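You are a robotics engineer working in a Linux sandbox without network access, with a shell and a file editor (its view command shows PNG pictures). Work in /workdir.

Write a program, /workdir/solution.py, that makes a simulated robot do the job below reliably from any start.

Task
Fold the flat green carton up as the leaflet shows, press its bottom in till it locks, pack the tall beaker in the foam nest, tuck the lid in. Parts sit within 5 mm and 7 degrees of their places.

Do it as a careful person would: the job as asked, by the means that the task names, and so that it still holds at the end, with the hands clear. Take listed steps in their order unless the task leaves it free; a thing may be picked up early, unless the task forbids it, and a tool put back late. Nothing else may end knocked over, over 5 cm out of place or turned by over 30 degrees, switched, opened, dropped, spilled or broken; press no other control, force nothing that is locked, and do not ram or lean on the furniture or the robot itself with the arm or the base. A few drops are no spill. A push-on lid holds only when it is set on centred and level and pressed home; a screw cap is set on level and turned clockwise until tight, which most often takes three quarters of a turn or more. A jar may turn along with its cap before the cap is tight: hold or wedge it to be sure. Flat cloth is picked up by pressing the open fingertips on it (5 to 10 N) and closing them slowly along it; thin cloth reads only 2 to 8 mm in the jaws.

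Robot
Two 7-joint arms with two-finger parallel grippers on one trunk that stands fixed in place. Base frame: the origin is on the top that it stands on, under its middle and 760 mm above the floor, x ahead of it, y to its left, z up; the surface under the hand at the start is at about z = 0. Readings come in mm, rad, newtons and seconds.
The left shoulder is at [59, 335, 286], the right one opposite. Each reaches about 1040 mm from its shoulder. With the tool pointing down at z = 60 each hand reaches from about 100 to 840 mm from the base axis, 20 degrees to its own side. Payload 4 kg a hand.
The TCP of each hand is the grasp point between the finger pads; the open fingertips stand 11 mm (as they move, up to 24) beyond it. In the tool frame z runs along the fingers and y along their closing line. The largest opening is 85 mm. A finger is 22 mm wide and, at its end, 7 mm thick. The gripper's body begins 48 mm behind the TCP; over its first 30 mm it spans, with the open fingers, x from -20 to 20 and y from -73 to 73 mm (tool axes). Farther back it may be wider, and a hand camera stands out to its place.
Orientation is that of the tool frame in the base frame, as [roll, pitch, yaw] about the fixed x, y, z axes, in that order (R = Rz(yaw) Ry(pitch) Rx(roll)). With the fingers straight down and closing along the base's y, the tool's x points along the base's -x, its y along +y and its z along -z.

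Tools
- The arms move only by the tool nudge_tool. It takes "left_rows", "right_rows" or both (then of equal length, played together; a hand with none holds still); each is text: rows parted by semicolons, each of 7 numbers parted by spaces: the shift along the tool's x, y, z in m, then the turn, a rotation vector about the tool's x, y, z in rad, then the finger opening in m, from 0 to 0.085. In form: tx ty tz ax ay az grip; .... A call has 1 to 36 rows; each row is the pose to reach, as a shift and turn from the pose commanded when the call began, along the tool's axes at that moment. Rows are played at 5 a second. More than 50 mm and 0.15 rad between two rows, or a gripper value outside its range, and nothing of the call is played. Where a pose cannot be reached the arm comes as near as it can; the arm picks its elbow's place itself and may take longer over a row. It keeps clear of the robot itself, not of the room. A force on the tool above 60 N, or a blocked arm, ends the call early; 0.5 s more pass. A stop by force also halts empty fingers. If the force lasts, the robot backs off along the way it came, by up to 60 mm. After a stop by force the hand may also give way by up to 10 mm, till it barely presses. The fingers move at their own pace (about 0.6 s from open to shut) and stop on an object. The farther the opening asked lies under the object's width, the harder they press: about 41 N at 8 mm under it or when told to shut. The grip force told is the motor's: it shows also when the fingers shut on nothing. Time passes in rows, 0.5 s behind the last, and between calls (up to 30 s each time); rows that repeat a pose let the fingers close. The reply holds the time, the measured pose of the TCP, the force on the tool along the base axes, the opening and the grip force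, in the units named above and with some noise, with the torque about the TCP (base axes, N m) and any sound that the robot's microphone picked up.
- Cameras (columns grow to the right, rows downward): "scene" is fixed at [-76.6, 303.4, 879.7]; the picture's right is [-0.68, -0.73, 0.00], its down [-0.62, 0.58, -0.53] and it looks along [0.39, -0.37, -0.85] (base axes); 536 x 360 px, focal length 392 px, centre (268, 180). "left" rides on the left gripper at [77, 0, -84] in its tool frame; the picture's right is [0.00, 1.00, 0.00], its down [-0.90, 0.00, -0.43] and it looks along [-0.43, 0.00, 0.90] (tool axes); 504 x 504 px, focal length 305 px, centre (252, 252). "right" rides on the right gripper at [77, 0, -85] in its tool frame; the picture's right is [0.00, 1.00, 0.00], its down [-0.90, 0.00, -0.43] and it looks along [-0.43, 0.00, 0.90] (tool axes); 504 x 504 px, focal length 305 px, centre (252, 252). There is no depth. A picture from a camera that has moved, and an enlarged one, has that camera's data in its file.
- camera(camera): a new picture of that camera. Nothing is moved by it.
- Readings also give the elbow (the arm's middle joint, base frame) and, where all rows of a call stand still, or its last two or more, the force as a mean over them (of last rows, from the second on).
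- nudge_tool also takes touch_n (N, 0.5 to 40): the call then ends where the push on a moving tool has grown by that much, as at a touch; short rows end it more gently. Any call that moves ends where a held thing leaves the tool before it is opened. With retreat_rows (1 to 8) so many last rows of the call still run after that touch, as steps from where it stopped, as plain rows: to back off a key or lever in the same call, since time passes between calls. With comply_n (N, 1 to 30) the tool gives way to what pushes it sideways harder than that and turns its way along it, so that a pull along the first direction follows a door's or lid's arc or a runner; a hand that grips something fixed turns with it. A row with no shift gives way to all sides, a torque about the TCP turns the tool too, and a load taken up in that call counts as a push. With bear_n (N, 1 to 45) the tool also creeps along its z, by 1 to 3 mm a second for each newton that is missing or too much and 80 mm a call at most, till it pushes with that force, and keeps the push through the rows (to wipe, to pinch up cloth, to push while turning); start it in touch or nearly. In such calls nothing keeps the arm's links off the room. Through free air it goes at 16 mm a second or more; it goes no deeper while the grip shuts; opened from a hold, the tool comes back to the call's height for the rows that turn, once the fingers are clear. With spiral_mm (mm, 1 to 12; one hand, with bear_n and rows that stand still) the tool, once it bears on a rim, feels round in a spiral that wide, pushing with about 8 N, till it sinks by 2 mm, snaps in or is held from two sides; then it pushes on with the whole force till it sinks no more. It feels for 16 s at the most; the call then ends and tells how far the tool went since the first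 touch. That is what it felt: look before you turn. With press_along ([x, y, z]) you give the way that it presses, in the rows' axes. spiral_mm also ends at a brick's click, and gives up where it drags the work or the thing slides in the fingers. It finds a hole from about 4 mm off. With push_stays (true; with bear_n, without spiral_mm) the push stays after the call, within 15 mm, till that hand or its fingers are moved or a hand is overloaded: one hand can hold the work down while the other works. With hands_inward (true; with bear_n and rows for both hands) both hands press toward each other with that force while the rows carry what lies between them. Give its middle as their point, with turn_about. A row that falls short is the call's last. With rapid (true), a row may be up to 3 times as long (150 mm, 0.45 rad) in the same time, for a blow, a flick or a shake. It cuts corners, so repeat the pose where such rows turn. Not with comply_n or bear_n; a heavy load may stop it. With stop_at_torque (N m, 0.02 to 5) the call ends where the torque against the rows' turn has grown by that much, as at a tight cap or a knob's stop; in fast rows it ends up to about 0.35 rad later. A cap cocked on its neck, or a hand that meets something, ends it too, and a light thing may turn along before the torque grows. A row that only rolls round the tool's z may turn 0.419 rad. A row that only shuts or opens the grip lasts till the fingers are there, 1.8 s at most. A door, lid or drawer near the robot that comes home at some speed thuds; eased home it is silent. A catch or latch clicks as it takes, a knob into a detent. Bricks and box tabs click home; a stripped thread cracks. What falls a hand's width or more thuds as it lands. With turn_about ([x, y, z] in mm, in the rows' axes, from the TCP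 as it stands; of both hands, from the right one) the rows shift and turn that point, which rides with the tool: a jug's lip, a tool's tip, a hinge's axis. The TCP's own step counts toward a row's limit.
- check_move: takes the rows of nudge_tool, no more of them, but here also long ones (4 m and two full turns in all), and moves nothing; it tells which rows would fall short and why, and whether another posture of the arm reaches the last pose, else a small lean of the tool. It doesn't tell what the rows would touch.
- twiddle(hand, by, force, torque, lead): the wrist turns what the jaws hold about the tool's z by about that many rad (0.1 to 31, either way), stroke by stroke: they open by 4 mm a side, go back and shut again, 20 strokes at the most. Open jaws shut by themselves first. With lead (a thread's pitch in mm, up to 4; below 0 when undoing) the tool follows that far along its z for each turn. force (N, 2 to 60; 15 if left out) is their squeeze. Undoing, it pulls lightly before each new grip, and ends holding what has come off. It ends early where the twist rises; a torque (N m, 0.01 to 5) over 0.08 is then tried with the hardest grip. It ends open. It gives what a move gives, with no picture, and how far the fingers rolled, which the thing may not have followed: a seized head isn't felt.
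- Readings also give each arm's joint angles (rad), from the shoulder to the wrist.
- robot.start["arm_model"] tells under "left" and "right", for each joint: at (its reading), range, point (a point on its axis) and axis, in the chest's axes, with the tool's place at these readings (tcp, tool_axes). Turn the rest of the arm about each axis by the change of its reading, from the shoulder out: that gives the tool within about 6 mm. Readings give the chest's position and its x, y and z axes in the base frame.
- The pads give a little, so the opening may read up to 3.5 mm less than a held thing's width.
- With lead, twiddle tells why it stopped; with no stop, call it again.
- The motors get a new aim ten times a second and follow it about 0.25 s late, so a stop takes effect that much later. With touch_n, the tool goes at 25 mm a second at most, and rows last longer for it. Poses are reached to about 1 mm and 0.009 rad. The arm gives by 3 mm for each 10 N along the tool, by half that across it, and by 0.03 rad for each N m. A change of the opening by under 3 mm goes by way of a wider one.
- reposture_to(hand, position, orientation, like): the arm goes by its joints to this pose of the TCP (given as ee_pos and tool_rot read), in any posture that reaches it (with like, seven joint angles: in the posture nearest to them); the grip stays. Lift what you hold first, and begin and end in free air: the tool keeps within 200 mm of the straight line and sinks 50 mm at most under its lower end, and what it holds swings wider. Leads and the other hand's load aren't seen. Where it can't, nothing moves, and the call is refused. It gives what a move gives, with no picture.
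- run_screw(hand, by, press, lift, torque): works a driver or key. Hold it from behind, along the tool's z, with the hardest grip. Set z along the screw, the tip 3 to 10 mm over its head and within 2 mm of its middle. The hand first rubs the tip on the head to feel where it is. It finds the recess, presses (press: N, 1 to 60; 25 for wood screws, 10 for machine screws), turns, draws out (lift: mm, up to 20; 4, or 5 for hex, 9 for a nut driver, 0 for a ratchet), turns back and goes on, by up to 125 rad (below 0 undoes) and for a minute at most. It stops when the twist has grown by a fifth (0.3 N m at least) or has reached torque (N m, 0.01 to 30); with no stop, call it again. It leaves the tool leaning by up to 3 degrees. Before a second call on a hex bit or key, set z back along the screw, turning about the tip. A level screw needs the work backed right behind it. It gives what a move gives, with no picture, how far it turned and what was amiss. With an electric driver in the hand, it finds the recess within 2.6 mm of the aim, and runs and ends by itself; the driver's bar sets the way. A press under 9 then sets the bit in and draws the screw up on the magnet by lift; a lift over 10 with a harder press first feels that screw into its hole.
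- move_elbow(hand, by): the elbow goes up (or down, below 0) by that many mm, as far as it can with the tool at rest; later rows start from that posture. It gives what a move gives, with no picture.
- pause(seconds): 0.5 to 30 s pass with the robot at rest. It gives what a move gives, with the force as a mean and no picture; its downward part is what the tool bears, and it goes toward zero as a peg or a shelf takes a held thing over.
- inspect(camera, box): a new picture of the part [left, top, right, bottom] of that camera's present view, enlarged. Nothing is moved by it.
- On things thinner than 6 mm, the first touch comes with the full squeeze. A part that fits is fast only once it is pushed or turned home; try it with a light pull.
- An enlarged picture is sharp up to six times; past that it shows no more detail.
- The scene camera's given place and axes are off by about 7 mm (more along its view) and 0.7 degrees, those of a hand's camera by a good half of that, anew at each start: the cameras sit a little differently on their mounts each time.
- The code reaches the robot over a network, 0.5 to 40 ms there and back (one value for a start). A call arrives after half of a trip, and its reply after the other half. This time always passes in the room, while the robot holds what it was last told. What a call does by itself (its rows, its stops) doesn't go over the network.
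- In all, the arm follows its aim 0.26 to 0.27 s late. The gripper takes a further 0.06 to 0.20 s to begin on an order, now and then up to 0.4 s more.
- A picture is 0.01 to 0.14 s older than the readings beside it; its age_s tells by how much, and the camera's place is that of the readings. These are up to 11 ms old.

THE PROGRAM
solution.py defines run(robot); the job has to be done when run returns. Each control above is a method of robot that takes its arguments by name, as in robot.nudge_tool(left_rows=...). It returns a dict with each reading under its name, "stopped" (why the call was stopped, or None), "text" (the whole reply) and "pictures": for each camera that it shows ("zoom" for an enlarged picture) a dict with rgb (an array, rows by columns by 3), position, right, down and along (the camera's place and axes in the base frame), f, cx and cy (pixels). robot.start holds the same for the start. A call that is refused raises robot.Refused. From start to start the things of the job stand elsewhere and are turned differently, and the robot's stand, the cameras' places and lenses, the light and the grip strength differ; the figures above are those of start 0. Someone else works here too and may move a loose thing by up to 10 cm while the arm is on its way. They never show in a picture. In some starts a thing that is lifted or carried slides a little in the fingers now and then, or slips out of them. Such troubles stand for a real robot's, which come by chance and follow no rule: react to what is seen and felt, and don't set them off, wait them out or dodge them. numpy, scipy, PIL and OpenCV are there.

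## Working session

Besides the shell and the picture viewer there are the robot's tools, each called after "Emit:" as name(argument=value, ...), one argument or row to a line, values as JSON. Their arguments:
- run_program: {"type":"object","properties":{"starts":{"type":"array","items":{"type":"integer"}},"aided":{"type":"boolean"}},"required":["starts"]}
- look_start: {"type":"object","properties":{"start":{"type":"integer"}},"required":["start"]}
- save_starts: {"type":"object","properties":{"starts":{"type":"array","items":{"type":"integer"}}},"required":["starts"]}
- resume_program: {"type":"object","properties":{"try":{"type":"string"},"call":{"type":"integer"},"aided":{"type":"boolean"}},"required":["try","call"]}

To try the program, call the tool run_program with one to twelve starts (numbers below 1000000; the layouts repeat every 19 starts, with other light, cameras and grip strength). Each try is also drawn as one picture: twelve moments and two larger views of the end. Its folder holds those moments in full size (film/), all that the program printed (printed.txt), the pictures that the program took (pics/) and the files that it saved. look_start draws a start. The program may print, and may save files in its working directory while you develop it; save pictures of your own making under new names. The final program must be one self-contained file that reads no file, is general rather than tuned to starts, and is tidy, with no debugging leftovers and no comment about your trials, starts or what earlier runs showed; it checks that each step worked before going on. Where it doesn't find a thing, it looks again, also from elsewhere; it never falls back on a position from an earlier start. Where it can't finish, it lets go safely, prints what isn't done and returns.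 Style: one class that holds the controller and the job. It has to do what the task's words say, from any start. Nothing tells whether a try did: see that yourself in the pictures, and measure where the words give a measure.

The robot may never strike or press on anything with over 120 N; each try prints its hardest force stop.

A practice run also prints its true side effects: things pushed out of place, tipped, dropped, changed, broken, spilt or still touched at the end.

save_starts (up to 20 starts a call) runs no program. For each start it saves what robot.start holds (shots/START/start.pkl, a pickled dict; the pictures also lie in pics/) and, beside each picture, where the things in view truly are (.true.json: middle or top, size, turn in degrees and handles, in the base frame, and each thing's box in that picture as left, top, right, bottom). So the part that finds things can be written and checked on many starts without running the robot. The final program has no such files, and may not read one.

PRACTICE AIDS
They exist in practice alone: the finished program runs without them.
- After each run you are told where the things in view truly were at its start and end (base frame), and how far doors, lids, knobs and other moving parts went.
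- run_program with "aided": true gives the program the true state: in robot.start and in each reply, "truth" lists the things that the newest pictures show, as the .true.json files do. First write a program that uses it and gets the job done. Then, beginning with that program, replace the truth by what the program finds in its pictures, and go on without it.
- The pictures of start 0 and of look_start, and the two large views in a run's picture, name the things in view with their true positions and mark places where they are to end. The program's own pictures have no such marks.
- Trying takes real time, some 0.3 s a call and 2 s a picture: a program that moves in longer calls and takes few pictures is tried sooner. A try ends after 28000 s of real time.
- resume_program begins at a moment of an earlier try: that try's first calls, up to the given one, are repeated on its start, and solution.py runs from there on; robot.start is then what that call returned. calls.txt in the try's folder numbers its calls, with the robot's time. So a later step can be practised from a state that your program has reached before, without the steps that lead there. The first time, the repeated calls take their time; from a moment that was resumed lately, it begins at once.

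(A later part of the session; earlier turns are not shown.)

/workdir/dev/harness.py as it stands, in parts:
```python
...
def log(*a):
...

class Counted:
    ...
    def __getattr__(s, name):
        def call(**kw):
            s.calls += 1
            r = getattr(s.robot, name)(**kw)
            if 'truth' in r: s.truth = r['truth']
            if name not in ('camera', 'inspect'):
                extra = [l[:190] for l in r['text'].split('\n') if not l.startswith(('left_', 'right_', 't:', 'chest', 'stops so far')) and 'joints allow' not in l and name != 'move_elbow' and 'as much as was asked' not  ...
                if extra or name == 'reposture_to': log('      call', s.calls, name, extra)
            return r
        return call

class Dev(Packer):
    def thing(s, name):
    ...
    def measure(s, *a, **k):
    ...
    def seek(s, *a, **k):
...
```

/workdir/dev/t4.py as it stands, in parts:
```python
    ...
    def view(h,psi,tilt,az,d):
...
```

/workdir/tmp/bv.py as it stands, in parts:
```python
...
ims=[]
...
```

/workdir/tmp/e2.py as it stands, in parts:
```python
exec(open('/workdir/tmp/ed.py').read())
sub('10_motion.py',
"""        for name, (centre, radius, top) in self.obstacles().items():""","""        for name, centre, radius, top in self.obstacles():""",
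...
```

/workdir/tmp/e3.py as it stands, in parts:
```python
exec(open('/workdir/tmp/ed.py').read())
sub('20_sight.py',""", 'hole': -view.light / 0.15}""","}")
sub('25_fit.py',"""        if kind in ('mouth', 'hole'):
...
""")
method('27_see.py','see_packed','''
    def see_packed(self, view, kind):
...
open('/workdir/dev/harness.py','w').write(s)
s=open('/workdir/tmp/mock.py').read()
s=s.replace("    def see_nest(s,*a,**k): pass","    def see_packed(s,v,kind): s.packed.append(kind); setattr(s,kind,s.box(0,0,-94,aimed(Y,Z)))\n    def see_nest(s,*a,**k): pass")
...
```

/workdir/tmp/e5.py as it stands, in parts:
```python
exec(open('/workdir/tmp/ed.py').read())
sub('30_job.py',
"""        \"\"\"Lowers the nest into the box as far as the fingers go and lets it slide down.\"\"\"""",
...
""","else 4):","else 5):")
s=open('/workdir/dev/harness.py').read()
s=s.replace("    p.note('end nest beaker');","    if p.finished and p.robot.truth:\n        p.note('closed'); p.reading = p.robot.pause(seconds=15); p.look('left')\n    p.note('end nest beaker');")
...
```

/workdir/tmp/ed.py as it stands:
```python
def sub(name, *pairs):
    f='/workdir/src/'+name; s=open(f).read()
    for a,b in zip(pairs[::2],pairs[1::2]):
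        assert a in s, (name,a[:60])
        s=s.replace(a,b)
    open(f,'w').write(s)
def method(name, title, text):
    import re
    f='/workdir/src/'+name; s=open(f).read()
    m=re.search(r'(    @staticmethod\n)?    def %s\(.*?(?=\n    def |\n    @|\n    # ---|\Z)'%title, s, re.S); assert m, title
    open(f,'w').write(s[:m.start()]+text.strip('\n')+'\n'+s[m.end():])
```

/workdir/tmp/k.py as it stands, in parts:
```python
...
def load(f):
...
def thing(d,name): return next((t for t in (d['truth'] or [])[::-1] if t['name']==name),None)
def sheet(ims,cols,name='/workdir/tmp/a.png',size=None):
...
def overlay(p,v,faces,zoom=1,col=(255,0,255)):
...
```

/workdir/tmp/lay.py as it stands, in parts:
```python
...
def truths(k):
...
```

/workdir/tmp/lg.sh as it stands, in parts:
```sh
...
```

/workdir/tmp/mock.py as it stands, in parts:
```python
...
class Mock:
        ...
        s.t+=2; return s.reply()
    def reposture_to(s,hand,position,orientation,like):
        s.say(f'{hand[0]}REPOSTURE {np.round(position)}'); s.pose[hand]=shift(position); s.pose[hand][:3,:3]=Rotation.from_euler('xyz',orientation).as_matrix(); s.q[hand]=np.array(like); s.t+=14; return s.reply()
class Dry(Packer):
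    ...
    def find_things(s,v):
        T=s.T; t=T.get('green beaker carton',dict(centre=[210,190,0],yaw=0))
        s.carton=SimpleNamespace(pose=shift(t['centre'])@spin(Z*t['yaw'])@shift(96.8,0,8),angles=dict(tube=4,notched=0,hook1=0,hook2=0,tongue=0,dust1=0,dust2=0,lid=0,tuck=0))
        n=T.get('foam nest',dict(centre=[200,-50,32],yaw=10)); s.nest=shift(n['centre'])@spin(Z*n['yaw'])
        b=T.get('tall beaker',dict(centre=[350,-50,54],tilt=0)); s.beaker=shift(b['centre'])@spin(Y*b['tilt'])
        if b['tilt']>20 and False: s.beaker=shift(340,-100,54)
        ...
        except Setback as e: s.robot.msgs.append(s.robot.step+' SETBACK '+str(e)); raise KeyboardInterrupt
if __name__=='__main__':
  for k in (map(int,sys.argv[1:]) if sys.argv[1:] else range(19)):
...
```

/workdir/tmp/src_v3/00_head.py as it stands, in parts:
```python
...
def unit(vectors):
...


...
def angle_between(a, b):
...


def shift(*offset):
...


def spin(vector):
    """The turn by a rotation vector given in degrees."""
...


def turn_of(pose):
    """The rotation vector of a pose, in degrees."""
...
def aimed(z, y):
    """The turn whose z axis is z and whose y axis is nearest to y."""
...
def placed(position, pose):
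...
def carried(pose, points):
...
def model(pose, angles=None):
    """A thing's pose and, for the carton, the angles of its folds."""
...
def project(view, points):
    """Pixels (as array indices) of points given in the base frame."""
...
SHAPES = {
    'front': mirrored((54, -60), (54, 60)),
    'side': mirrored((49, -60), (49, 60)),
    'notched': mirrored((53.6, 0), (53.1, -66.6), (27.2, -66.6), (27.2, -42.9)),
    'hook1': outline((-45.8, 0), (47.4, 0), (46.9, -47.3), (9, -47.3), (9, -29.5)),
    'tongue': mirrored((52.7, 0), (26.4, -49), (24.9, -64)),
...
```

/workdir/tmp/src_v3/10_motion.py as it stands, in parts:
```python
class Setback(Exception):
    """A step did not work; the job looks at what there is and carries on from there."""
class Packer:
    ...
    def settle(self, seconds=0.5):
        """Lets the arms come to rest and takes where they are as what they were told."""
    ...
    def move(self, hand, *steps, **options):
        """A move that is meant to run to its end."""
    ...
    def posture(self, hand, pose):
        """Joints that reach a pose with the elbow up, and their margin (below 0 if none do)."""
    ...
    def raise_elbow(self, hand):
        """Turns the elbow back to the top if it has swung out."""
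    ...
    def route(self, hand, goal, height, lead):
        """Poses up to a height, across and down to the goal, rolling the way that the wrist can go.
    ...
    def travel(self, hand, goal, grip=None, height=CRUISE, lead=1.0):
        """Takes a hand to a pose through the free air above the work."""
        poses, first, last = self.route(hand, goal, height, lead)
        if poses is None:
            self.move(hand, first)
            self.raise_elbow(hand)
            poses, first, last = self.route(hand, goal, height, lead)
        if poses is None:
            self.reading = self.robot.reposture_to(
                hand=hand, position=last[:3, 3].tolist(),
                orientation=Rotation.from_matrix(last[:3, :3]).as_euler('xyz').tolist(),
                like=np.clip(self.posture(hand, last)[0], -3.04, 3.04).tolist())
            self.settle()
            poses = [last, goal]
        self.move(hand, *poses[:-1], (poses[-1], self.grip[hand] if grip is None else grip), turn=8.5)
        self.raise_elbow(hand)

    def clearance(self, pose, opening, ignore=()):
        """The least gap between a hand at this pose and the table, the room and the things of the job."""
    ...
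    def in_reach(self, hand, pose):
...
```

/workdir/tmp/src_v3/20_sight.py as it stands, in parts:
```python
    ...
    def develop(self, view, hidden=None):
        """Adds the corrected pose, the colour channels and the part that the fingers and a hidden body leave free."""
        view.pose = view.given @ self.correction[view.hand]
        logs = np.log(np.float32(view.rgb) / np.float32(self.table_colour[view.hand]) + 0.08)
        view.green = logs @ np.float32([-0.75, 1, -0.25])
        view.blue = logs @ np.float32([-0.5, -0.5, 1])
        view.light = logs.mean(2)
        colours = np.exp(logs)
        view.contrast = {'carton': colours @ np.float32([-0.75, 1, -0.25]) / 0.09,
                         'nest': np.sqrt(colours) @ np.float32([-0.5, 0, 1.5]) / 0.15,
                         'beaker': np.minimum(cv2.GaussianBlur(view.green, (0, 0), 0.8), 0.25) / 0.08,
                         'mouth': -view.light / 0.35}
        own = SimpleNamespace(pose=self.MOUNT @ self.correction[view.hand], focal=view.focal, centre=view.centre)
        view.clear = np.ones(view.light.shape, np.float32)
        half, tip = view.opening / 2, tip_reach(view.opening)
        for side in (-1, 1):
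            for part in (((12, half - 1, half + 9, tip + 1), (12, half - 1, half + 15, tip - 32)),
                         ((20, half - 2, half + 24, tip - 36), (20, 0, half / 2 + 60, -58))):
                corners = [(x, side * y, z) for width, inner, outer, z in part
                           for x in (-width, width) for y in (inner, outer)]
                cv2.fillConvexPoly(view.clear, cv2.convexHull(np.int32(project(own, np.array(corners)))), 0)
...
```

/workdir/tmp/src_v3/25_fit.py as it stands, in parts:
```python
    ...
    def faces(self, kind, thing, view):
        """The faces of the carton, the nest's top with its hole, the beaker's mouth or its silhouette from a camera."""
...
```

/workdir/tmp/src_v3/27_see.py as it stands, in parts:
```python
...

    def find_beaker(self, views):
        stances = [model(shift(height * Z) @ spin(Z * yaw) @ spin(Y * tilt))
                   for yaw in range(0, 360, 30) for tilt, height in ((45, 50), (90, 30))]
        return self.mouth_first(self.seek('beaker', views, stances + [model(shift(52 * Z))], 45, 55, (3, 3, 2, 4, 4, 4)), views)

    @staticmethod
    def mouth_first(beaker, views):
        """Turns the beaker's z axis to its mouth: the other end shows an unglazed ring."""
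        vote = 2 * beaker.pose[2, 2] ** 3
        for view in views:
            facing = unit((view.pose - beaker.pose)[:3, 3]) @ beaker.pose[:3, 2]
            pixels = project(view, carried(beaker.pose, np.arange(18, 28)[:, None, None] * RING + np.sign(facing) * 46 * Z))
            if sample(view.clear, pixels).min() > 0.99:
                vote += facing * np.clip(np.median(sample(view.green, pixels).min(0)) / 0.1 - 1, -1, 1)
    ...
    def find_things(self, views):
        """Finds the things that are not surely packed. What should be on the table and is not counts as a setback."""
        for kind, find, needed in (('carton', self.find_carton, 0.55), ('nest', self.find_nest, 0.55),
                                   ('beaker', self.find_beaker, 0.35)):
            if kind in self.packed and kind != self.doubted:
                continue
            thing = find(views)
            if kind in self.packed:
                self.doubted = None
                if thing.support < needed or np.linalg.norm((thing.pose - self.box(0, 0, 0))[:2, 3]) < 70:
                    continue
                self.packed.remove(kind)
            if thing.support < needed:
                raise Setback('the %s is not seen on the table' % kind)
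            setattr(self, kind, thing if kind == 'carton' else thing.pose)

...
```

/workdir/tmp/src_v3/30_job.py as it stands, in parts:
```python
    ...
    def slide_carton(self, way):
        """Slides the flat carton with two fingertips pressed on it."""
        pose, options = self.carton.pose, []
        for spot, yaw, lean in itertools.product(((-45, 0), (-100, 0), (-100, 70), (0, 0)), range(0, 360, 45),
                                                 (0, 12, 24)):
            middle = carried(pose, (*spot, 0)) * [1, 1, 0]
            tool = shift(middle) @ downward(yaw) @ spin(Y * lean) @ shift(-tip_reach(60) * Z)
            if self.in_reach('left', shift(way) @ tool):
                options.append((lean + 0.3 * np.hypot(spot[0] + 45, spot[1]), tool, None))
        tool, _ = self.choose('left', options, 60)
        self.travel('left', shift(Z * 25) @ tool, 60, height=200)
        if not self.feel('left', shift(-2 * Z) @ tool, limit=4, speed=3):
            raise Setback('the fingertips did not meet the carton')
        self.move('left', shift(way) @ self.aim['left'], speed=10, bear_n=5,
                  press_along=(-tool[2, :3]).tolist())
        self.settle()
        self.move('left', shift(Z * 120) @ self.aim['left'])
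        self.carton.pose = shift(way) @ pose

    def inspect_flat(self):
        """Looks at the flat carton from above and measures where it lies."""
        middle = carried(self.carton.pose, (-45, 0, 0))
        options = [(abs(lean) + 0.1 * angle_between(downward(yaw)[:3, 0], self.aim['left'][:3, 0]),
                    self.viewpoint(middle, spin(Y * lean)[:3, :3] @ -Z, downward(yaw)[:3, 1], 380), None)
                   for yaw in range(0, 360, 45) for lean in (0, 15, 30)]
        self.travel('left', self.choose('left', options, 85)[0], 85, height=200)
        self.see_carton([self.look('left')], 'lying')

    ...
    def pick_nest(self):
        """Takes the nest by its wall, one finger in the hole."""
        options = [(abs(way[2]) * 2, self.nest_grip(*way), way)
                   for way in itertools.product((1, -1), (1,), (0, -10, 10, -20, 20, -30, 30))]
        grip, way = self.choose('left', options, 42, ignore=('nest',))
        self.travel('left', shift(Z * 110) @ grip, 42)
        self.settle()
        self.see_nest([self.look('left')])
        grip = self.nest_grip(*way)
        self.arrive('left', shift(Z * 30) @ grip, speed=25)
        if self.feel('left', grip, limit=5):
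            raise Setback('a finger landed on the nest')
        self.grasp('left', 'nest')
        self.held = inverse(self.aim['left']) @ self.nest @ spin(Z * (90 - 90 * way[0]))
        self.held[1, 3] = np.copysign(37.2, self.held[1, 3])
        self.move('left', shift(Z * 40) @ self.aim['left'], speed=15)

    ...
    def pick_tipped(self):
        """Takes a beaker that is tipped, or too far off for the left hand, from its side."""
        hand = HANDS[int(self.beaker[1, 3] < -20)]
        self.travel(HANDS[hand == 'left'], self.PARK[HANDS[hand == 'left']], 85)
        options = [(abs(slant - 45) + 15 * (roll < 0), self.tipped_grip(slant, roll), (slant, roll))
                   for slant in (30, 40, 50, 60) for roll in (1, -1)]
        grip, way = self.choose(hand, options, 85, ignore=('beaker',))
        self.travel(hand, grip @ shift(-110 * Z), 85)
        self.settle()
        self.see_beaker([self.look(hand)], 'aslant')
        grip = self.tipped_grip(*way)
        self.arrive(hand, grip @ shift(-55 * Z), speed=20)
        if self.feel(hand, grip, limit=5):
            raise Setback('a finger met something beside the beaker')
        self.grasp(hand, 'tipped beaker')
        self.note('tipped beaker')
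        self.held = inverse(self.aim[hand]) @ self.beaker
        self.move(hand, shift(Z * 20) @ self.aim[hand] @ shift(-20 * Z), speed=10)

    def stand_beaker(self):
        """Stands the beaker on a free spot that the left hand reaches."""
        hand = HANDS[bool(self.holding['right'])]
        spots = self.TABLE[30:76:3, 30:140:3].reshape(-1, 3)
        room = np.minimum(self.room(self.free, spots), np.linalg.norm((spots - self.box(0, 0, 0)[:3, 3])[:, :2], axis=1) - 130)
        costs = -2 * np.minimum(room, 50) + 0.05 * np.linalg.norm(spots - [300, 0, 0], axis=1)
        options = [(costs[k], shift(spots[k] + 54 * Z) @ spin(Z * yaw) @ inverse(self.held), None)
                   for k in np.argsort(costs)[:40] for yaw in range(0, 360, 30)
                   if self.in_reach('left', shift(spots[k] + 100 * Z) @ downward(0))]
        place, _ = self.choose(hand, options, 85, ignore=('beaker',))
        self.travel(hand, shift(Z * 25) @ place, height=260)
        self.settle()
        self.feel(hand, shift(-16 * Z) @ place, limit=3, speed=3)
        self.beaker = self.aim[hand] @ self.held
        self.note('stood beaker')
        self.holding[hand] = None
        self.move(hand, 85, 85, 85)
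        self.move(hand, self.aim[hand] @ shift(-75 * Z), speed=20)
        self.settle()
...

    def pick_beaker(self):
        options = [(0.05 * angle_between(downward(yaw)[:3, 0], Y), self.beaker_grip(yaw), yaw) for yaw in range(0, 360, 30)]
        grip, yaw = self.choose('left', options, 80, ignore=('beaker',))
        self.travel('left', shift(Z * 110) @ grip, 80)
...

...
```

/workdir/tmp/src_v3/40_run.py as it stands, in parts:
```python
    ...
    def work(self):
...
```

```bash
cd /workdir && export OMP_NUM_THREADS=1; tmp/lg.sh 042_start1004 insert_nest pick_beaker 170 | sed -E 's/d[12]=[-0-9]+ //g'; for s in 21 25 27 37 1002 1007 1011 50013 50016; do grep -E '^    nest (in )?c' runs/042_start$s/log.txt | sed -E "s/.*\(\[([0-9.]+), ([0-9.]+).*\('nest', \[([0-9.]+), ([0-9.]+), ([0-9.]+)\].*/\1,\2 \3,\4,\5/; s/\.0//g" | tr '\n' '>'; echo; done | paste - - -; python3 tmp/bv.py 042/1011/$(ls runs/042_start1011/see_*things.pkl | sed -E 's/.*see_0*([0-9]+).*/\1/') 2>&1 | tail -1; cp tmp/a.png tmp/b.png; cat > tmp/b2.py <<'EOF'
exec(open('/workdir/tmp/k.py').read())
ims=[]
for f in glob.glob('runs/04*/see_*_beaker.pkl'):
    d=pickle.load(open(f,'rb'))
    if d['step']!='pick_tipped': continue
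    p,vs,d=load(f); v=vs[0]; print(f,p.beaker[:3,3]-thing(d,'tall beaker')['centre'],p.beaker[:3,2]*10)
    q=np.int32(project(v,p.beaker[:3,3])); c=np.clip(q,130,374); cut=np.s_[c[1]-130:c[1]+130,c[0]-130:c[0]+130]
    ims+=[overlay(p,v,p.faces('beaker',model(p.beaker),v))[cut],np.dstack([np.uint8(np.clip(v.green*500+50,0,255))]*3)[cut]]
sheet(ims,4); a=np.array(Image.open('tmp/a.png')); b=np.array(Image.open('tmp/b.png'))[:260,:1040]; Image.fromarray(np.vstack([a,b])).save('tmp/a.png')
EOF
python3 tmp/b2.py
```

```text
insert_nest 143
 see c147 nest held 0.66/25 moved [2 -2 1] nest [-1.6 -1.1 0.5] -1 1 1
 see c147 st 0.92/92 moved 0
 nest c152 ([389,163,60],-179,90) ('nest',[389,213,155],7)
 nest in c153 ([389,163,60],-179,90) ('nest',[388,213,114],1)
 see c158 st 0.97/228 moved [-5 0 32] err 0 [1 0 0]
pick_beaker 158
384,132 384,181,154>384,132 384,181,111>	382,160 381,209,155>382,160 382,210,113>	392,208 392,257,156>392,208 391,257,114>
384,160 382,209,155>384,160 383,210,112>	344,231 345,280,155>345,232 345,280,113>	388,163 386,211,152>388,163 388,212,111>
387,162 386,212,155>387,162 386,212,113>	385,167 383,216,155>385,167 384,216,113>	401,201 400,250,155>401,201 400,250,112>
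042/1011/19 [ 2.4  4.8 11.7] 102 0.6231462
runs/040_start4/see_159_beaker.pkl [-2.  -1.2  0.5] [  0.5 -10.    0.5]
runs/042_start1011/see_163_beaker.pkl [ 2.4  4.8 11.7] [-0.4 -9.8 -2.1]
runs/040_start3/see_164_beaker.pkl [-1.4  0.3  1.9] [ 6.2 -1.8  7.6]
runs/042_start37/see_169_beaker.pkl [-0.9  1.9 -0.3] [7.7 0.7 6.3]
```

View /workdir/tmp/a.png

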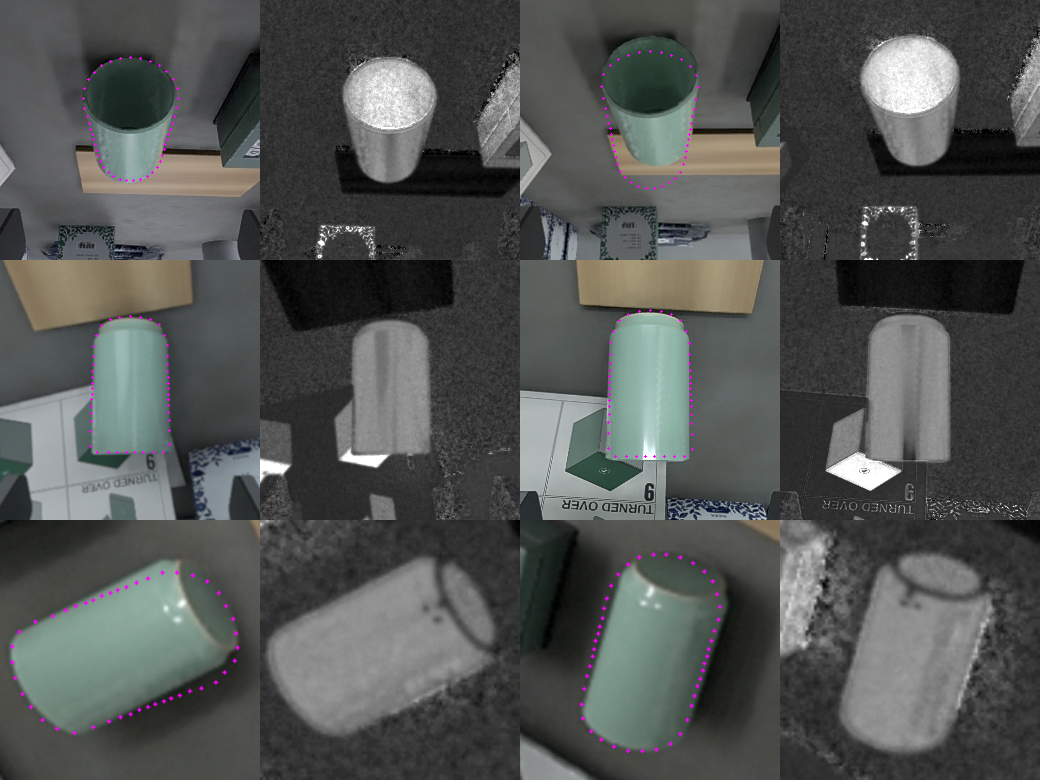

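```bash
cd /workdir && export OMP_NUM_THREADS=1 OPENBLAS_NUM_THREADS=1 && cat > tmp/e6.py <<'EOF'
exec(open('/workdir/tmp/ed.py').read())
method('27_see.py','find_beaker','''
    def find_beaker(self, views):
        """The beaker may stand, lean or lie. Once its ends are told apart it is measured anew, resting on the table."""
        stances = [model(shift(height * Z) @ spin(Z * yaw) @ spin(Y * tilt))
                   for yaw in range(0, 360, 30) for tilt, height in ((45, 50), (90, 30))]
        beaker = self.mouth_first(self.seek('beaker', views, stances + [model(shift(52 * Z))], 45, 55, (3, 3, 2, 4, 4, 4)), views)
        axis, tries = beaker.pose[:3, 2], []
        for rise in (axis[2], np.round(axis[2])):
            pose = placed(beaker.pose[:3, 3], aimed(unit(axis * [1, 1, 0]) * np.sqrt(1 - rise ** 2) + rise * Z, X + Y + Z))
            pose = shift(Z * (3 - carried(pose, SHAPES['beaker'])[:, 2].min())) @ pose
            tries.append(self.measure('beaker', model(pose), views, shift(pose[:3, 3]), (3, 3, 2, 3, 3, 3)))
        return max(tries, key=lambda thing: thing.score)
''')
s=open('/workdir/dev/harness.py').read()
s=s.replace("            if 'truth' in r: s.truth = r['truth']\n","""            if 'truth' in r:
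                s.truth = r['truth']
                for t in s.truth:
                    if t['name'] in ('green beaker carton', 'foam nest', 'tall beaker'):
                        old = s.seen.get(t['name']); s.seen[t['name']] = (s.calls, t['centre'], t['yaw'], t['tilt'])
                        if old and max(old[1][2], t['centre'][2]) < 66 and np.linalg.norm(np.subtract(old[1], t['centre'])) > 9:
                            log('      JUMP', t['name'][-6:], old, s.seen[t['name']], name)
""")
open('/workdir/dev/harness.py','w').write(s)
EOF
python3 tmp/e6.py; cat > tmp/fb.py <<'EOF'
exec(open('/workdir/tmp/k.py').read())
for f in sorted(glob.glob('runs/%s_start*/see_*things.pkl'%sys.argv[1])):
    p,vs,d=load(f); t=thing(d,'tall beaker')
    if not t: continue
    t0=time.time(); b=p.find_beaker(vs); print(f.split('/')[1][9:],'%.2f'%b.support,(b.pose[:3,3]-t['centre']).round(),round(angle_between(b.pose[:3,2],Z)),t['tilt'],end=' | ')
print(time.time()-t0)
EOF
(python3 tmp/fb.py '04[02]' > tmp/o1 & python3 tmp/fb.py 041 > tmp/o2; wait); cat tmp/o1 tmp/o2 | sed -E 's/\. / /g; s/\.\]/]/g; s/ +/ /g'; sed -n '150,160p' runs/042_start1004/calls.txt | tr '\n' ';'
```

```text
2 0.77 [ 1 0 -4] 0 0 | 3 0.70 [-2 0 2] 40 41 | 4 0.61 [-1 -0 2] 90 89 | 6 0.89 [ 1 0 -1] 0 0 | 6 0.77 [ 1 1 -1] 0 0 | 7 0.82 [ 1 -1 -2] 0 0 | 8 0.88 [ 1 -1 -2] 1 0 | 1002 0.82 [ 2 -2 -2] 1 0 | 1004 0.76 [ 0 -1 -3] 2 0 | 1007 0.75 [ 1 1 -3] 1 0 | 1011 0.63 [ 2 5 11] 100 89 | 21 0.76 [ 0 -0 -3] 1 0 | 25 0.93 [ 1 -1 -2] 0 0 | 27 0.88 [-0 0 -2] 1 0 | 37 0.85 [-1 2 2] 52 54 | 50013 0.76 [ 0 -0 -2] 1 0 | 50016 0.92 [ 0 -1 -2] 1 0 | 2.1466355323791504
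0 0.76 [ 1 1 -2] 1 0 | 1 0.89 [ 0 -1 -2] 1 0 | 10 0.73 [ 0 -0 -3] 1 0 | 11 0.79 [ 1 1 -2] 1 0 | 12 0.85 [ 1 0 -2] 1 0 | 13 0.74 [ 1 -0 -2] 1 0 | 14 0.90 [ 1 0 -2] 1 0 | 15 0.75 [ 0 -3 -4] 2 0 | 16 0.75 [-2 -0 -4] 1 0 | 17 0.83 [ 1 -1 -3] 2 0 | 5 0.75 [ 0 -0 -2] 1 0 | 9 0.76 [-0 -1 -5] 2 0 | 1.9043505191802979
150 262.2 s pause;151 263.0 s nudge_tool;152 264.7 s nudge_tool;153 268.6 s nudge_tool;154 270.0 s nudge_tool;155 271.5 s nudge_tool;156 275.4 s nudge_tool;157 276.4 s pause;158 276.4 s camera;159 279.9 s nudge_tool;160 280.9 s pause;
```

```bash
cd /workdir && export OMP_NUM_THREADS=1 OPENBLAS_NUM_THREADS=1 && grep ' see ' runs/042_start1011/log.txt | head -4 | cut -c1-170; cat > tmp/b3.py <<'EOF'
exec(open('/workdir/tmp/k.py').read())
ims=[]
for f in ('runs/042_start1011/see_019_things.pkl',):
    p,vs,d=load(f); t=thing(d,'tall beaker'); print({h:(c[:3,3],turn_of(c)) for h,c in p.correction.items()})
    b=p.find_beaker(vs); print(b.pose[:3,2]*10, b.score)
    true=model(shift(t['centre'])@aimed([.04,-1,0.02],Z))
    for s in (1,-1):
        g=p.measure('beaker',model(true.pose@spin(X*(90-90*s))),vs,shift(t['centre']),(3,3,2,3,3,3)); print(g.pose[:3,3]-t['centre'],g.pose[:3,2]*10,g.support,g.score)
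    for v in vs:
        q=project(v,true.pose[:3,3]); r=50
        if not((q>0).all() and (q<504).all()): continue
        print(v.hand,q)
        c=np.clip(np.int32(q),r,504-r); ims.append(overlay(p,v,p.faces('beaker',true,v),3)[3*(c[1]-r):3*(c[1]+r),3*(c[0]-r):3*(c[0]+r)])
sheet(ims,4)
EOF
python3 tmp/b3.py
```

```text
    see c19 thin 0.98 0.99 0.62 err [ 0.1 -1.4 -0.8] [ 0.  0. -0.] nest [0.2 0.6 0.4] 0 1 0 beaker [ 2.4  4.8 11.7] 102 89
    see c25 cart lying 0.77/54 moved [-0. -1.  0.] err [-0.2 -2.8 -0.7] [ 0.  0. -1.]
    see c42 cart lifted 0.96/335 moved [  1.   0. -10.] err [ 0.3 -1.2 -0.7] [ 0.  0. -0.]
    see c54 cart held 0.94/84 0.54/24 moved [4. 1. 0.] err [ 0.4 -1.1  0.6] [-0.  0. -0.] tube=92 dust1=-15
{'left': (array([-1.6, -0.2,  0.4]), array([-0.3,  0. ,  0.2])), 'right': (array([-0.1,  1.6,  5.3]), array([0. , 0.1, 0.1]))}
[-0.2 -9.9 -1.7] 71.65348209521815
[-1.6 -0.3  1. ] [  0.4 -10.    0. ] 0.6231192570890305 67.17202628004706
[-1.1 -3.   2.4] [ 0.  10.  -0.3] 0.5977959554274004 65.03952078721524
right [127.4 194.7]
right [184.8 274.1]
right [277.4 270.7]
right [366.1 246.1]
```

View /workdir/tmp/a.png

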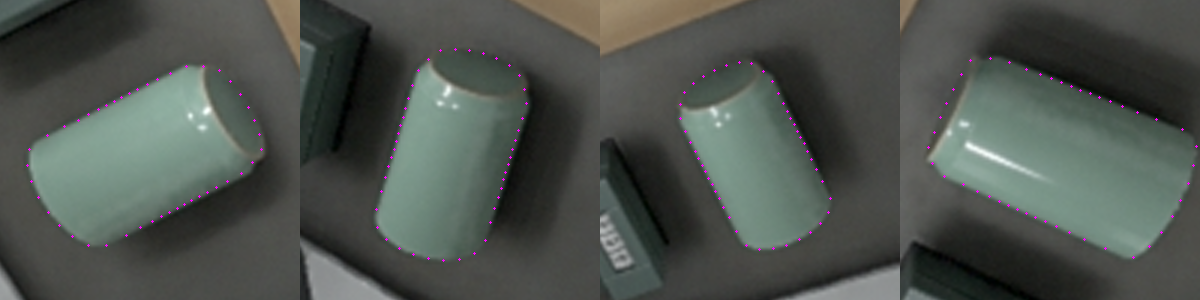

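```bash
cd /workdir && export OMP_NUM_THREADS=1 OPENBLAS_NUM_THREADS=1 && cat > tmp/b4.py <<'EOF'
exec(open('/workdir/tmp/k.py').read())
def lin(v,mode):
    c=np.float32(v.rgb)/np.float32(P.table_colour[v.hand]); g=c@np.float32([-.75,1,-.25])
    if mode==1: return np.minimum(g,.35)/.1
    if mode==2: return np.minimum(cv2.GaussianBlur(g/np.sqrt(c.mean(2)+.3),(0,0),.6),.3)/.1
    if mode==3: return np.minimum(cv2.GaussianBlur(g/(c.mean(2)+1),(0,0),.6),.17)/.06
for mode in map(int,sys.argv[1:]):
  out=[]
  for r in ('040_start3','040_start4','042_start37','042_start1011','041_start9','041_start15','041_start16'):
    for f in sorted(glob.glob('runs/%s/see_*.pkl'%r)):
        if 'things' not in f and 'beaker' not in f: continue
        d=pickle.load(open(f,'rb'))
        if d['step'] not in('survey','pick_tipped','stand_beaker'): continue
        P,vs,d=load(f); t=thing(d,'tall beaker')
        if mode:
            for v in vs: v.contrast['beaker']=lin(v,mode)
        if d['step']=='survey': b=found=P.find_beaker(vs)
        else:
            pose=found.pose if d['step']=='pick_tipped' else P.beaker
            b=P.measure('beaker',model(pose),vs,shift(pose[:3,3]),(4,4,1,3,3,3))
        out.append('%s%s %.2f %s %d'%(r[9:],d['step'][:2],b.support,str((b.pose[:3,3]-t['centre']).round().astype(int).tolist()).replace(' ',''),round(angle_between(b.pose[:3,2],Z))-t['tilt']))
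  print(mode,' | '.join(out))
EOF
(python3 tmp/b4.py 1 2 > tmp/o1 & python3 tmp/b4.py 3 0 > tmp/o2; wait); cat tmp/o1 tmp/o2
```

```text
1 3su 0.89 [-1,0,1] -1 | 3pi 0.72 [1,0,1] 0 | 3st 0.54 [1,0,3] 4 | 4su 0.91 [0,0,0] 1 | 4pi 0.73 [0,0,0] 1 | 4st 0.57 [1,0,0] 0 | 37su 0.92 [0,1,1] 0 | 37pi 0.86 [1,1,1] 0 | 37st 0.52 [0,0,1] 1 | 1011su 0.90 [0,1,1] 1 | 1011pi 0.84 [-1,1,0] 0 | 9su 0.85 [0,-1,1] 0 | 15su 0.82 [0,-2,-1] 0 | 16su 0.78 [-1,0,0] 1
2 3su 0.82 [-1,0,2] -1 | 3pi 0.61 [1,0,2] 0 | 3st 0.53 [2,0,4] 1 | 4su 0.84 [0,0,2] 0 | 4pi 0.74 [0,-1,1] 0 | 4st 0.54 [1,0,1] 0 | 37su 0.90 [0,1,1] 0 | 37pi 0.80 [1,1,1] 0 | 37st 0.40 [0,0,1] 0 | 1011su 0.79 [0,1,2] 2 | 1011pi 0.80 [-1,0,1] 0 | 9su 0.79 [0,-1,0] 0 | 15su 0.76 [0,-1,-1] 1 | 16su 0.70 [-2,0,-1] 0
3 3su 0.79 [-1,0,2] -1 | 3pi 0.56 [1,0,2] 0 | 3st 0.47 [1,0,4] 1 | 4su 0.82 [0,1,3] 2 | 4pi 0.70 [0,-2,1] 0 | 4st 0.53 [1,0,1] 0 | 37su 0.89 [0,1,1] 1 | 37pi 0.76 [1,1,1] 0 | 37st 0.36 [0,0,1] 0 | 1011su 0.74 [-1,1,2] 2 | 1011pi 0.77 [-1,0,1] 0 | 9su 0.74 [0,-1,0] 0 | 15su 0.73 [0,-2,-2] 1 | 16su 0.58 [-3,-1,-4] 2
0 3su 0.70 [-2,0,2] -1 | 3pi 0.58 [1,0,2] 0 | 3st 0.60 [-4,1,4] 1 | 4su 0.61 [-1,0,2] 1 | 4pi 0.82 [-1,-2,1] 0 | 4st 0.72 [1,0,1] 0 | 37su 0.85 [-1,2,2] -2 | 37pi 0.77 [1,1,2] -1 | 37st 0.72 [0,0,1] 1 | 1011su 0.63 [2,5,11] 11 | 1011pi 0.34 [2,-3,10] 12 | 9su 0.76 [0,-1,-5] 2 | 15su 0.75 [0,-3,-4] 2 | 16su 0.75 [-2,0,-4] 1
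```

```bash
cd /workdir && export OMP_NUM_THREADS=1 OPENBLAS_NUM_THREADS=1 && cat > tmp/e7.py <<'EOF'
exec(open('/workdir/tmp/ed.py').read())
sub('20_sight.py',"""        view.contrast = {'carton': colours @ np.float32([-0.75, 1, -0.25]) / 0.09,
                         'nest': np.sqrt(colours) @ np.float32([-0.5, 0, 1.5]) / 0.15,
                         'beaker': np.minimum(cv2.GaussianBlur(view.green, (0, 0), 0.8), 0.25) / 0.08,
                         'mouth': -view.light / 0.35}
""","""        greenness = colours @ np.float32([-0.75, 1, -0.25])
        view.contrast = {'carton': greenness / 0.09, 'nest': np.sqrt(colours) @ np.float32([-0.5, 0, 1.5]) / 0.15,
                         'beaker': np.minimum(greenness, 0.35) / 0.1, 'mouth': -view.light / 0.35}
""")
sub('27_see.py',"('beaker', self.find_beaker, 0.35)","('beaker', self.find_beaker, 0.45)")
method('10_motion.py','choose','''
    def choose(self, hand, options, opening, ignore=(), wanted=0.22, height=None):
        """Of (cost, pose, data) the cheapest that the arm reaches, with gaps and joint margins counted in.

        With a height to travel at, a pose costs more if the arm would have to change its posture for it."""
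        rated = sorted(((cost + 2 * max(0, 25 - self.clearance(pose, opening, ignore)), pose, data)
                        for cost, pose, data in options if self.in_reach(hand, pose)), key=lambda option: option[0])
        best = (np.inf, None, None)
        for cost, pose, data in rated:
            if cost >= best[0]:
                break
            margin = self.posture(hand, pose)[1]
            cost += 500 * max(0, wanted - margin)
            if margin > 0.02 and cost < best[0]:
                cost += 20 * (height is not None and self.route(hand, pose, height, 1)[0] is None)
                best = min(best, (cost, pose, data), key=lambda option: option[0])
        if best[1] is None:
            raise Setback('the %s arm finds no way to reach there' % hand)
        return best[1:]
''')
sub('10_motion.py',"""            self.reading = self.robot.reposture_to(
                hand=hand, position=last[:3, 3].tolist(),
                orientation=Rotation.from_matrix(last[:3, :3]).as_euler('xyz').tolist(),
                like=np.clip(self.posture(hand, last)[0], -3.04, 3.04).tolist())
            self.settle()
            poses = [last, goal]
        self.move(hand, *poses[:-1], (poses[-1], self.grip[hand] if grip is None else grip), turn=8.5)
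        self.raise_elbow(hand)
""","""            self.reposture(hand, last)
            poses = [last, goal]
        self.move(hand, *poses[:-1], (poses[-1], self.grip[hand] if grip is None else grip), turn=8.5)
        self.raise_elbow(hand)

    def reposture(self, hand, pose):
        """Goes to a pose by the joints, with the elbow up if there is a way to that."""
        goal = dict(hand=hand, position=pose[:3, 3].tolist(),
                    orientation=Rotation.from_matrix(pose[:3, :3]).as_euler('xyz').tolist())
        try:
            self.reading = self.robot.reposture_to(**goal, like=np.clip(self.posture(hand, pose)[0], -3.04, 3.04).tolist())
        except self.robot.Refused:
            self.reading = self.robot.reposture_to(**goal)
        self.settle()
        self.raise_elbow(hand)
""")
sub('30_job.py',"place, _ = self.choose(hand, options, 85, ignore=('beaker',))","place, _ = self.choose(hand, options, 85, ignore=('beaker',), height=260)",
"grip, way = self.choose(hand, options, 85, ignore=('beaker',))","grip, way = self.choose(hand, options, 85, ignore=('beaker',), height=self.CRUISE)",
"grip, yaw = self.choose('left', options, 80, ignore=('beaker',))","grip, yaw = self.choose('left', options, 80, ignore=('beaker',), height=self.CRUISE)",
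"grip, way = self.choose('left', options, 42, ignore=('nest',))","grip, way = self.choose('left', options, 42, ignore=('nest',), height=self.CRUISE)",
"tool, _ = self.choose('left', options, 60)","tool, _ = self.choose('left', options, 60, height=200)",
"self.choose('left', options, 85)[0], 85, height=200)","self.choose('left', options, 85, height=200)[0], 85, height=200)")
s=open('/workdir/tmp/mock.py').read()
a=s.index("if __name__")
s=s[:a]+'''def randomise(T,seed):
    g=np.random.default_rng(seed); T=dict(T); n=T.get('foam nest',dict(centre=[200,-50,32])); c=T.get('green beaker carton',dict(centre=[210,190,0],yaw=0))
    mid=carried(shift(c['centre'])@spin(Z*c['yaw']),(40,20,0))+np.r_[g.uniform(-25,25,2),0]; yaw=g.uniform(-180,180)
    T['green beaker carton']=dict(centre=mid-carried(spin(Z*yaw),(40,20,0)),yaw=yaw)
    T['foam nest']=dict(centre=n['centre']+np.r_[g.uniform(-30,30,2),0],yaw=g.uniform(-180,180))
    b=T['tall beaker']['centre']; kind=g.integers(3)
    if kind==0: T['tall beaker']=dict(centre=np.r_[b[:2]+g.uniform(-50,50,2),54],tilt=0,yaw=0)
    if kind==1: T['tall beaker']=dict(centre=np.r_[g.uniform(250,430),n['centre'][1]+g.uniform(-200,-110),29],tilt=90,yaw=g.uniform(-180,180))
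    if kind==2: T['tall beaker']=dict(centre=np.r_[g.uniform(330,430),b[1]+g.uniform(-90,60),29],tilt=90,yaw=g.uniform(-180,180))
    return T
if __name__=='__main__':
  for k in (map(int,sys.argv[1:]) if sys.argv[1:] else range(19)):
    r=Mock(k%19); p=Dry(r); p.T=truths(k%19); p.looks=0; t0=time.time()
    if k>18: p.T=randomise(p.T,k)
    try: p.work()
    except KeyboardInterrupt: pass
    b=p.T['tall beaker']; m=[x for x in r.msgs if ':' in x or 'SET' in x]
    if m or not p.finished or k<19: print(k,p.finished,round(r.t),'cpu%d'%(time.time()-t0),np.int32(b['centre'][:2]),b['tilt'],round(b.get('yaw',0)),' | '.join(m).replace('. ',' ').replace('  ',' '))
'''
s=s.replace("s.beaker=shift(b['centre'])@spin(Y*b['tilt'])","s.beaker=shift(b['centre'])@spin(Z*b.get('yaw',0)*(b['tilt']==90))@spin(Y*b['tilt'])").replace("def reposture_to(s,hand,position,orientation,like)","def reposture_to(s,hand,position,orientation,like=None)")
open('/workdir/tmp/mock.py','w').write(s)
EOF
python3 tmp/e7.py; (timeout 560 python3 tmp/mock.py $(seq 19 38) > tmp/o1 & timeout 560 python3 tmp/mock.py $(seq 39 58) > tmp/o2; wait); cat tmp/o1 tmp/o2 | cut -c1-230
```

```text
  File "/workdir/tmp/e7.py", line 39
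    ""","""            self.reposture(hand, last)
        ^^^^^^^^^^^^^^^^^^^^^^^^^^^^^^^^^^^^^^^^^
SyntaxError: invalid syntax. Perhaps you forgot a comma?
Traceback (most recent call last):
Traceback (most recent call last):
  File "/workdir/tmp/mock.py", line 69, in <module>
    r=Mock(k); p=Dry(r); p.T=truths(k); p.looks=0
  File "/workdir/tmp/mock.py", line 7, in __init__
    s.start=pickle.load(open(f'/workdir/shots/{k}/start.pkl','rb')); s.k=Packer(SimpleNamespace(start=s.start))
                        ~~~~^^^^^^^^^^^^^^^^^^^^^^^^^^^^^^^^^^^^^^
FileNotFoundError: [Errno 2] No such file or directory: '/workdir/shots/39/start.pkl'
  File "/workdir/tmp/mock.py", line 69, in <module>
    r=Mock(k); p=Dry(r); p.T=truths(k); p.looks=0
  File "/workdir/tmp/mock.py", line 7, in __init__
    s.start=pickle.load(open(f'/workdir/shots/{k}/start.pkl','rb')); s.k=Packer(SimpleNamespace(start=s.start))
                        ~~~~^^^^^^^^^^^^^^^^^^^^^^^^^^^^^^^^^^^^^^
FileNotFoundError: [Errno 2] No such file or directory: '/workdir/shots/19/start.pkl'
```

```bash
cd /workdir && cat tmp/e7.py && ls src tmp && wc -l src/*
```

```text
exec(open('/workdir/tmp/ed.py').read())
sub('20_sight.py',"""        view.contrast = {'carton': colours @ np.float32([-0.75, 1, -0.25]) / 0.09,
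                         'nest': np.sqrt(colours) @ np.float32([-0.5, 0, 1.5]) / 0.15,
                         'beaker': np.minimum(cv2.GaussianBlur(view.green, (0, 0), 0.8), 0.25) / 0.08,
                         'mouth': -view.light / 0.35}
""","""        greenness = colours @ np.float32([-0.75, 1, -0.25])
        view.contrast = {'carton': greenness / 0.09, 'nest': np.sqrt(colours) @ np.float32([-0.5, 0, 1.5]) / 0.15,
                         'beaker': np.minimum(greenness, 0.35) / 0.1, 'mouth': -view.light / 0.35}
""")
sub('27_see.py',"('beaker', self.find_beaker, 0.35)","('beaker', self.find_beaker, 0.45)")
method('10_motion.py','choose','''
    def choose(self, hand, options, opening, ignore=(), wanted=0.22, height=None):
        """Of (cost, pose, data) the cheapest that the arm reaches, with gaps and joint margins counted in.

        With a height to travel at, a pose costs more if the arm would have to change its posture for it."""
        rated = sorted(((cost + 2 * max(0, 25 - self.clearance(pose, opening, ignore)), pose, data)
                        for cost, pose, data in options if self.in_reach(hand, pose)), key=lambda option: option[0])
        best = (np.inf, None, None)
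        for cost, pose, data in rated:
            if cost >= best[0]:
                break
            margin = self.posture(hand, pose)[1]
            cost += 500 * max(0, wanted - margin)
            if margin > 0.02 and cost < best[0]:
                cost += 20 * (height is not None and self.route(hand, pose, height, 1)[0] is None)
                best = min(best, (cost, pose, data), key=lambda option: option[0])
        if best[1] is None:
            raise Setback('the %s arm finds no way to reach there' % hand)
        return best[1:]
''')
sub('10_motion.py',"""            self.reading = self.robot.reposture_to(
                hand=hand, position=last[:3, 3].tolist(),
                orientation=Rotation.from_matrix(last[:3, :3]).as_euler('xyz').tolist(),
                like=np.clip(self.posture(hand, last)[0], -3.04, 3.04).tolist())
            self.settle()
            poses = [last, goal]
        self.move(hand, *poses[:-1], (poses[-1], self.grip[hand] if grip is None else grip), turn=8.5)
        self.raise_elbow(hand)
""","""            self.reposture(hand, last)
            poses = [last, goal]
        self.move(hand, *poses[:-1], (poses[-1], self.grip[hand] if grip is None else grip), turn=8.5)
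        self.raise_elbow(hand)

    def reposture(self, hand, pose):
        """Goes to a pose by the joints, with the elbow up if there is a way to that."""
        goal = dict(hand=hand, position=pose[:3, 3].tolist(),
                    orientation=Rotation.from_matrix(pose[:3, :3]).as_euler('xyz').tolist())
        try:
            self.reading = self.robot.reposture_to(**goal, like=np.clip(self.posture(hand, pose)[0], -3.04, 3.04).tolist())
        except self.robot.Refused:
            self.reading = self.robot.reposture_to(**goal)
        self.settle()
        self.raise_elbow(hand)
""")
sub('30_job.py',"place, _ = self.choose(hand, options, 85, ignore=('beaker',))","place, _ = self.choose(hand, options, 85, ignore=('beaker',), height=260)",
"grip, way = self.choose(hand, options, 85, ignore=('beaker',))","grip, way = self.choose(hand, options, 85, ignore=('beaker',), height=self.CRUISE)",
"grip, yaw = self.choose('left', options, 80, ignore=('beaker',))","grip, yaw = self.choose('left', options, 80, ignore=('beaker',), height=self.CRUISE)",
"grip, way = self.choose('left', options, 42, ignore=('nest',))","grip, way = self.choose('left', options, 42, ignore=('nest',), height=self.CRUISE)",
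"tool, _ = self.choose('left', options, 60)","tool, _ = self.choose('left', options, 60, height=200)",
"self.choose('left', options, 85)[0], 85, height=200)","self.choose('left', options, 85, height=200)[0], 85, height=200)")
s=open('/workdir/tmp/mock.py').read()
a=s.index("if __name__")
s=s[:a]+'''def randomise(T,seed):
    g=np.random.default_rng(seed); T=dict(T); n=T.get('foam nest',dict(centre=[200,-50,32])); c=T.get('green beaker carton',dict(centre=[210,190,0],yaw=0))
    mid=carried(shift(c['centre'])@spin(Z*c['yaw']),(40,20,0))+np.r_[g.uniform(-25,25,2),0]; yaw=g.uniform(-180,180)
    T['green beaker carton']=dict(centre=mid-carried(spin(Z*yaw),(40,20,0)),yaw=yaw)
    T['foam nest']=dict(centre=n['centre']+np.r_[g.uniform(-30,30,2),0],yaw=g.uniform(-180,180))
    b=T['tall beaker']['centre']; kind=g.integers(3)
    if kind==0: T['tall beaker']=dict(centre=np.r_[b[:2]+g.uniform(-50,50,2),54],tilt=0,yaw=0)
    if kind==1: T['tall beaker']=dict(centre=np.r_[g.uniform(250,430),n['centre'][1]+g.uniform(-200,-110),29],tilt=90,yaw=g.uniform(-180,180))
    if kind==2: T['tall beaker']=dict(centre=np.r_[g.uniform(330,430),b[1]+g.uniform(-90,60),29],tilt=90,yaw=g.uniform(-180,180))
    return T
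if __name__=='__main__':
  for k in (map(int,sys.argv[1:]) if sys.argv[1:] else range(19)):
    r=Mock(k%19); p=Dry(r); p.T=truths(k%19); p.looks=0; t0=time.time()
    if k>18: p.T=randomise(p.T,k)
    try: p.work()
    except KeyboardInterrupt: pass
    b=p.T['tall beaker']; m=[x for x in r.msgs if ':' in x or 'SET' in x]
    if m or not p.finished or k<19: print(k,p.finished,round(r.t),'cpu%d'%(time.time()-t0),np.int32(b['centre'][:2]),b['tilt'],round(b.get('yaw',0)),' | '.join(m).replace('. ',' ').replace('  ',' '))
'''
s=s.replace("s.beaker=shift(b['centre'])@spin(Y*b['tilt'])","s.beaker=shift(b['centre'])@spin(Z*b.get('yaw',0)*(b['tilt']==90))@spin(Y*b['tilt'])").replace("def reposture_to(s,hand,position,orientation,like)","def reposture_to(s,hand,position,orientation,like=None)")
open('/workdir/tmp/mock.py','w').write(s)
src:
00_head.py
10_motion.py
20_sight.py
25_fit.py
27_see.py
30_job.py
40_run.py
99_run.py

tmp:
a.png
all.py
ang.py
b.png
b2.py
b3.py
b4.py
ba.py
ba2.py
bk.py
bk2.py
bk3.py
bm.py
bv.py
d1.py
d2.py
d3.py
d4.py
dims.py
e1.py
e2.py
e3.py
e4.py
e5.py
e6.py
e7.py
ed.py
fb.py
flat.py
fm.py
hy.py
k.py
lay.py
lg.sh
ls.py
m.png
m0.png
m12.png
m18.png
m6.png
mock.py
mont.py
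moved.py
mp.py
mv.py
nk.py
o1
o2
ov.py
ov2.py
pk.py
pv.py
rect.py
s.py
s1.py
seek.py
shape.py
src_v1
src_v2
src_v3
tc.py
th.py
tn.py
  171 src/00_head.py
  275 src/10_motion.py
  139 src/20_sight.py
  152 src/25_fit.py
  110 src/27_see.py
  509 src/30_job.py
   86 src/40_run.py
    4 src/99_run.py
 1446 total
```

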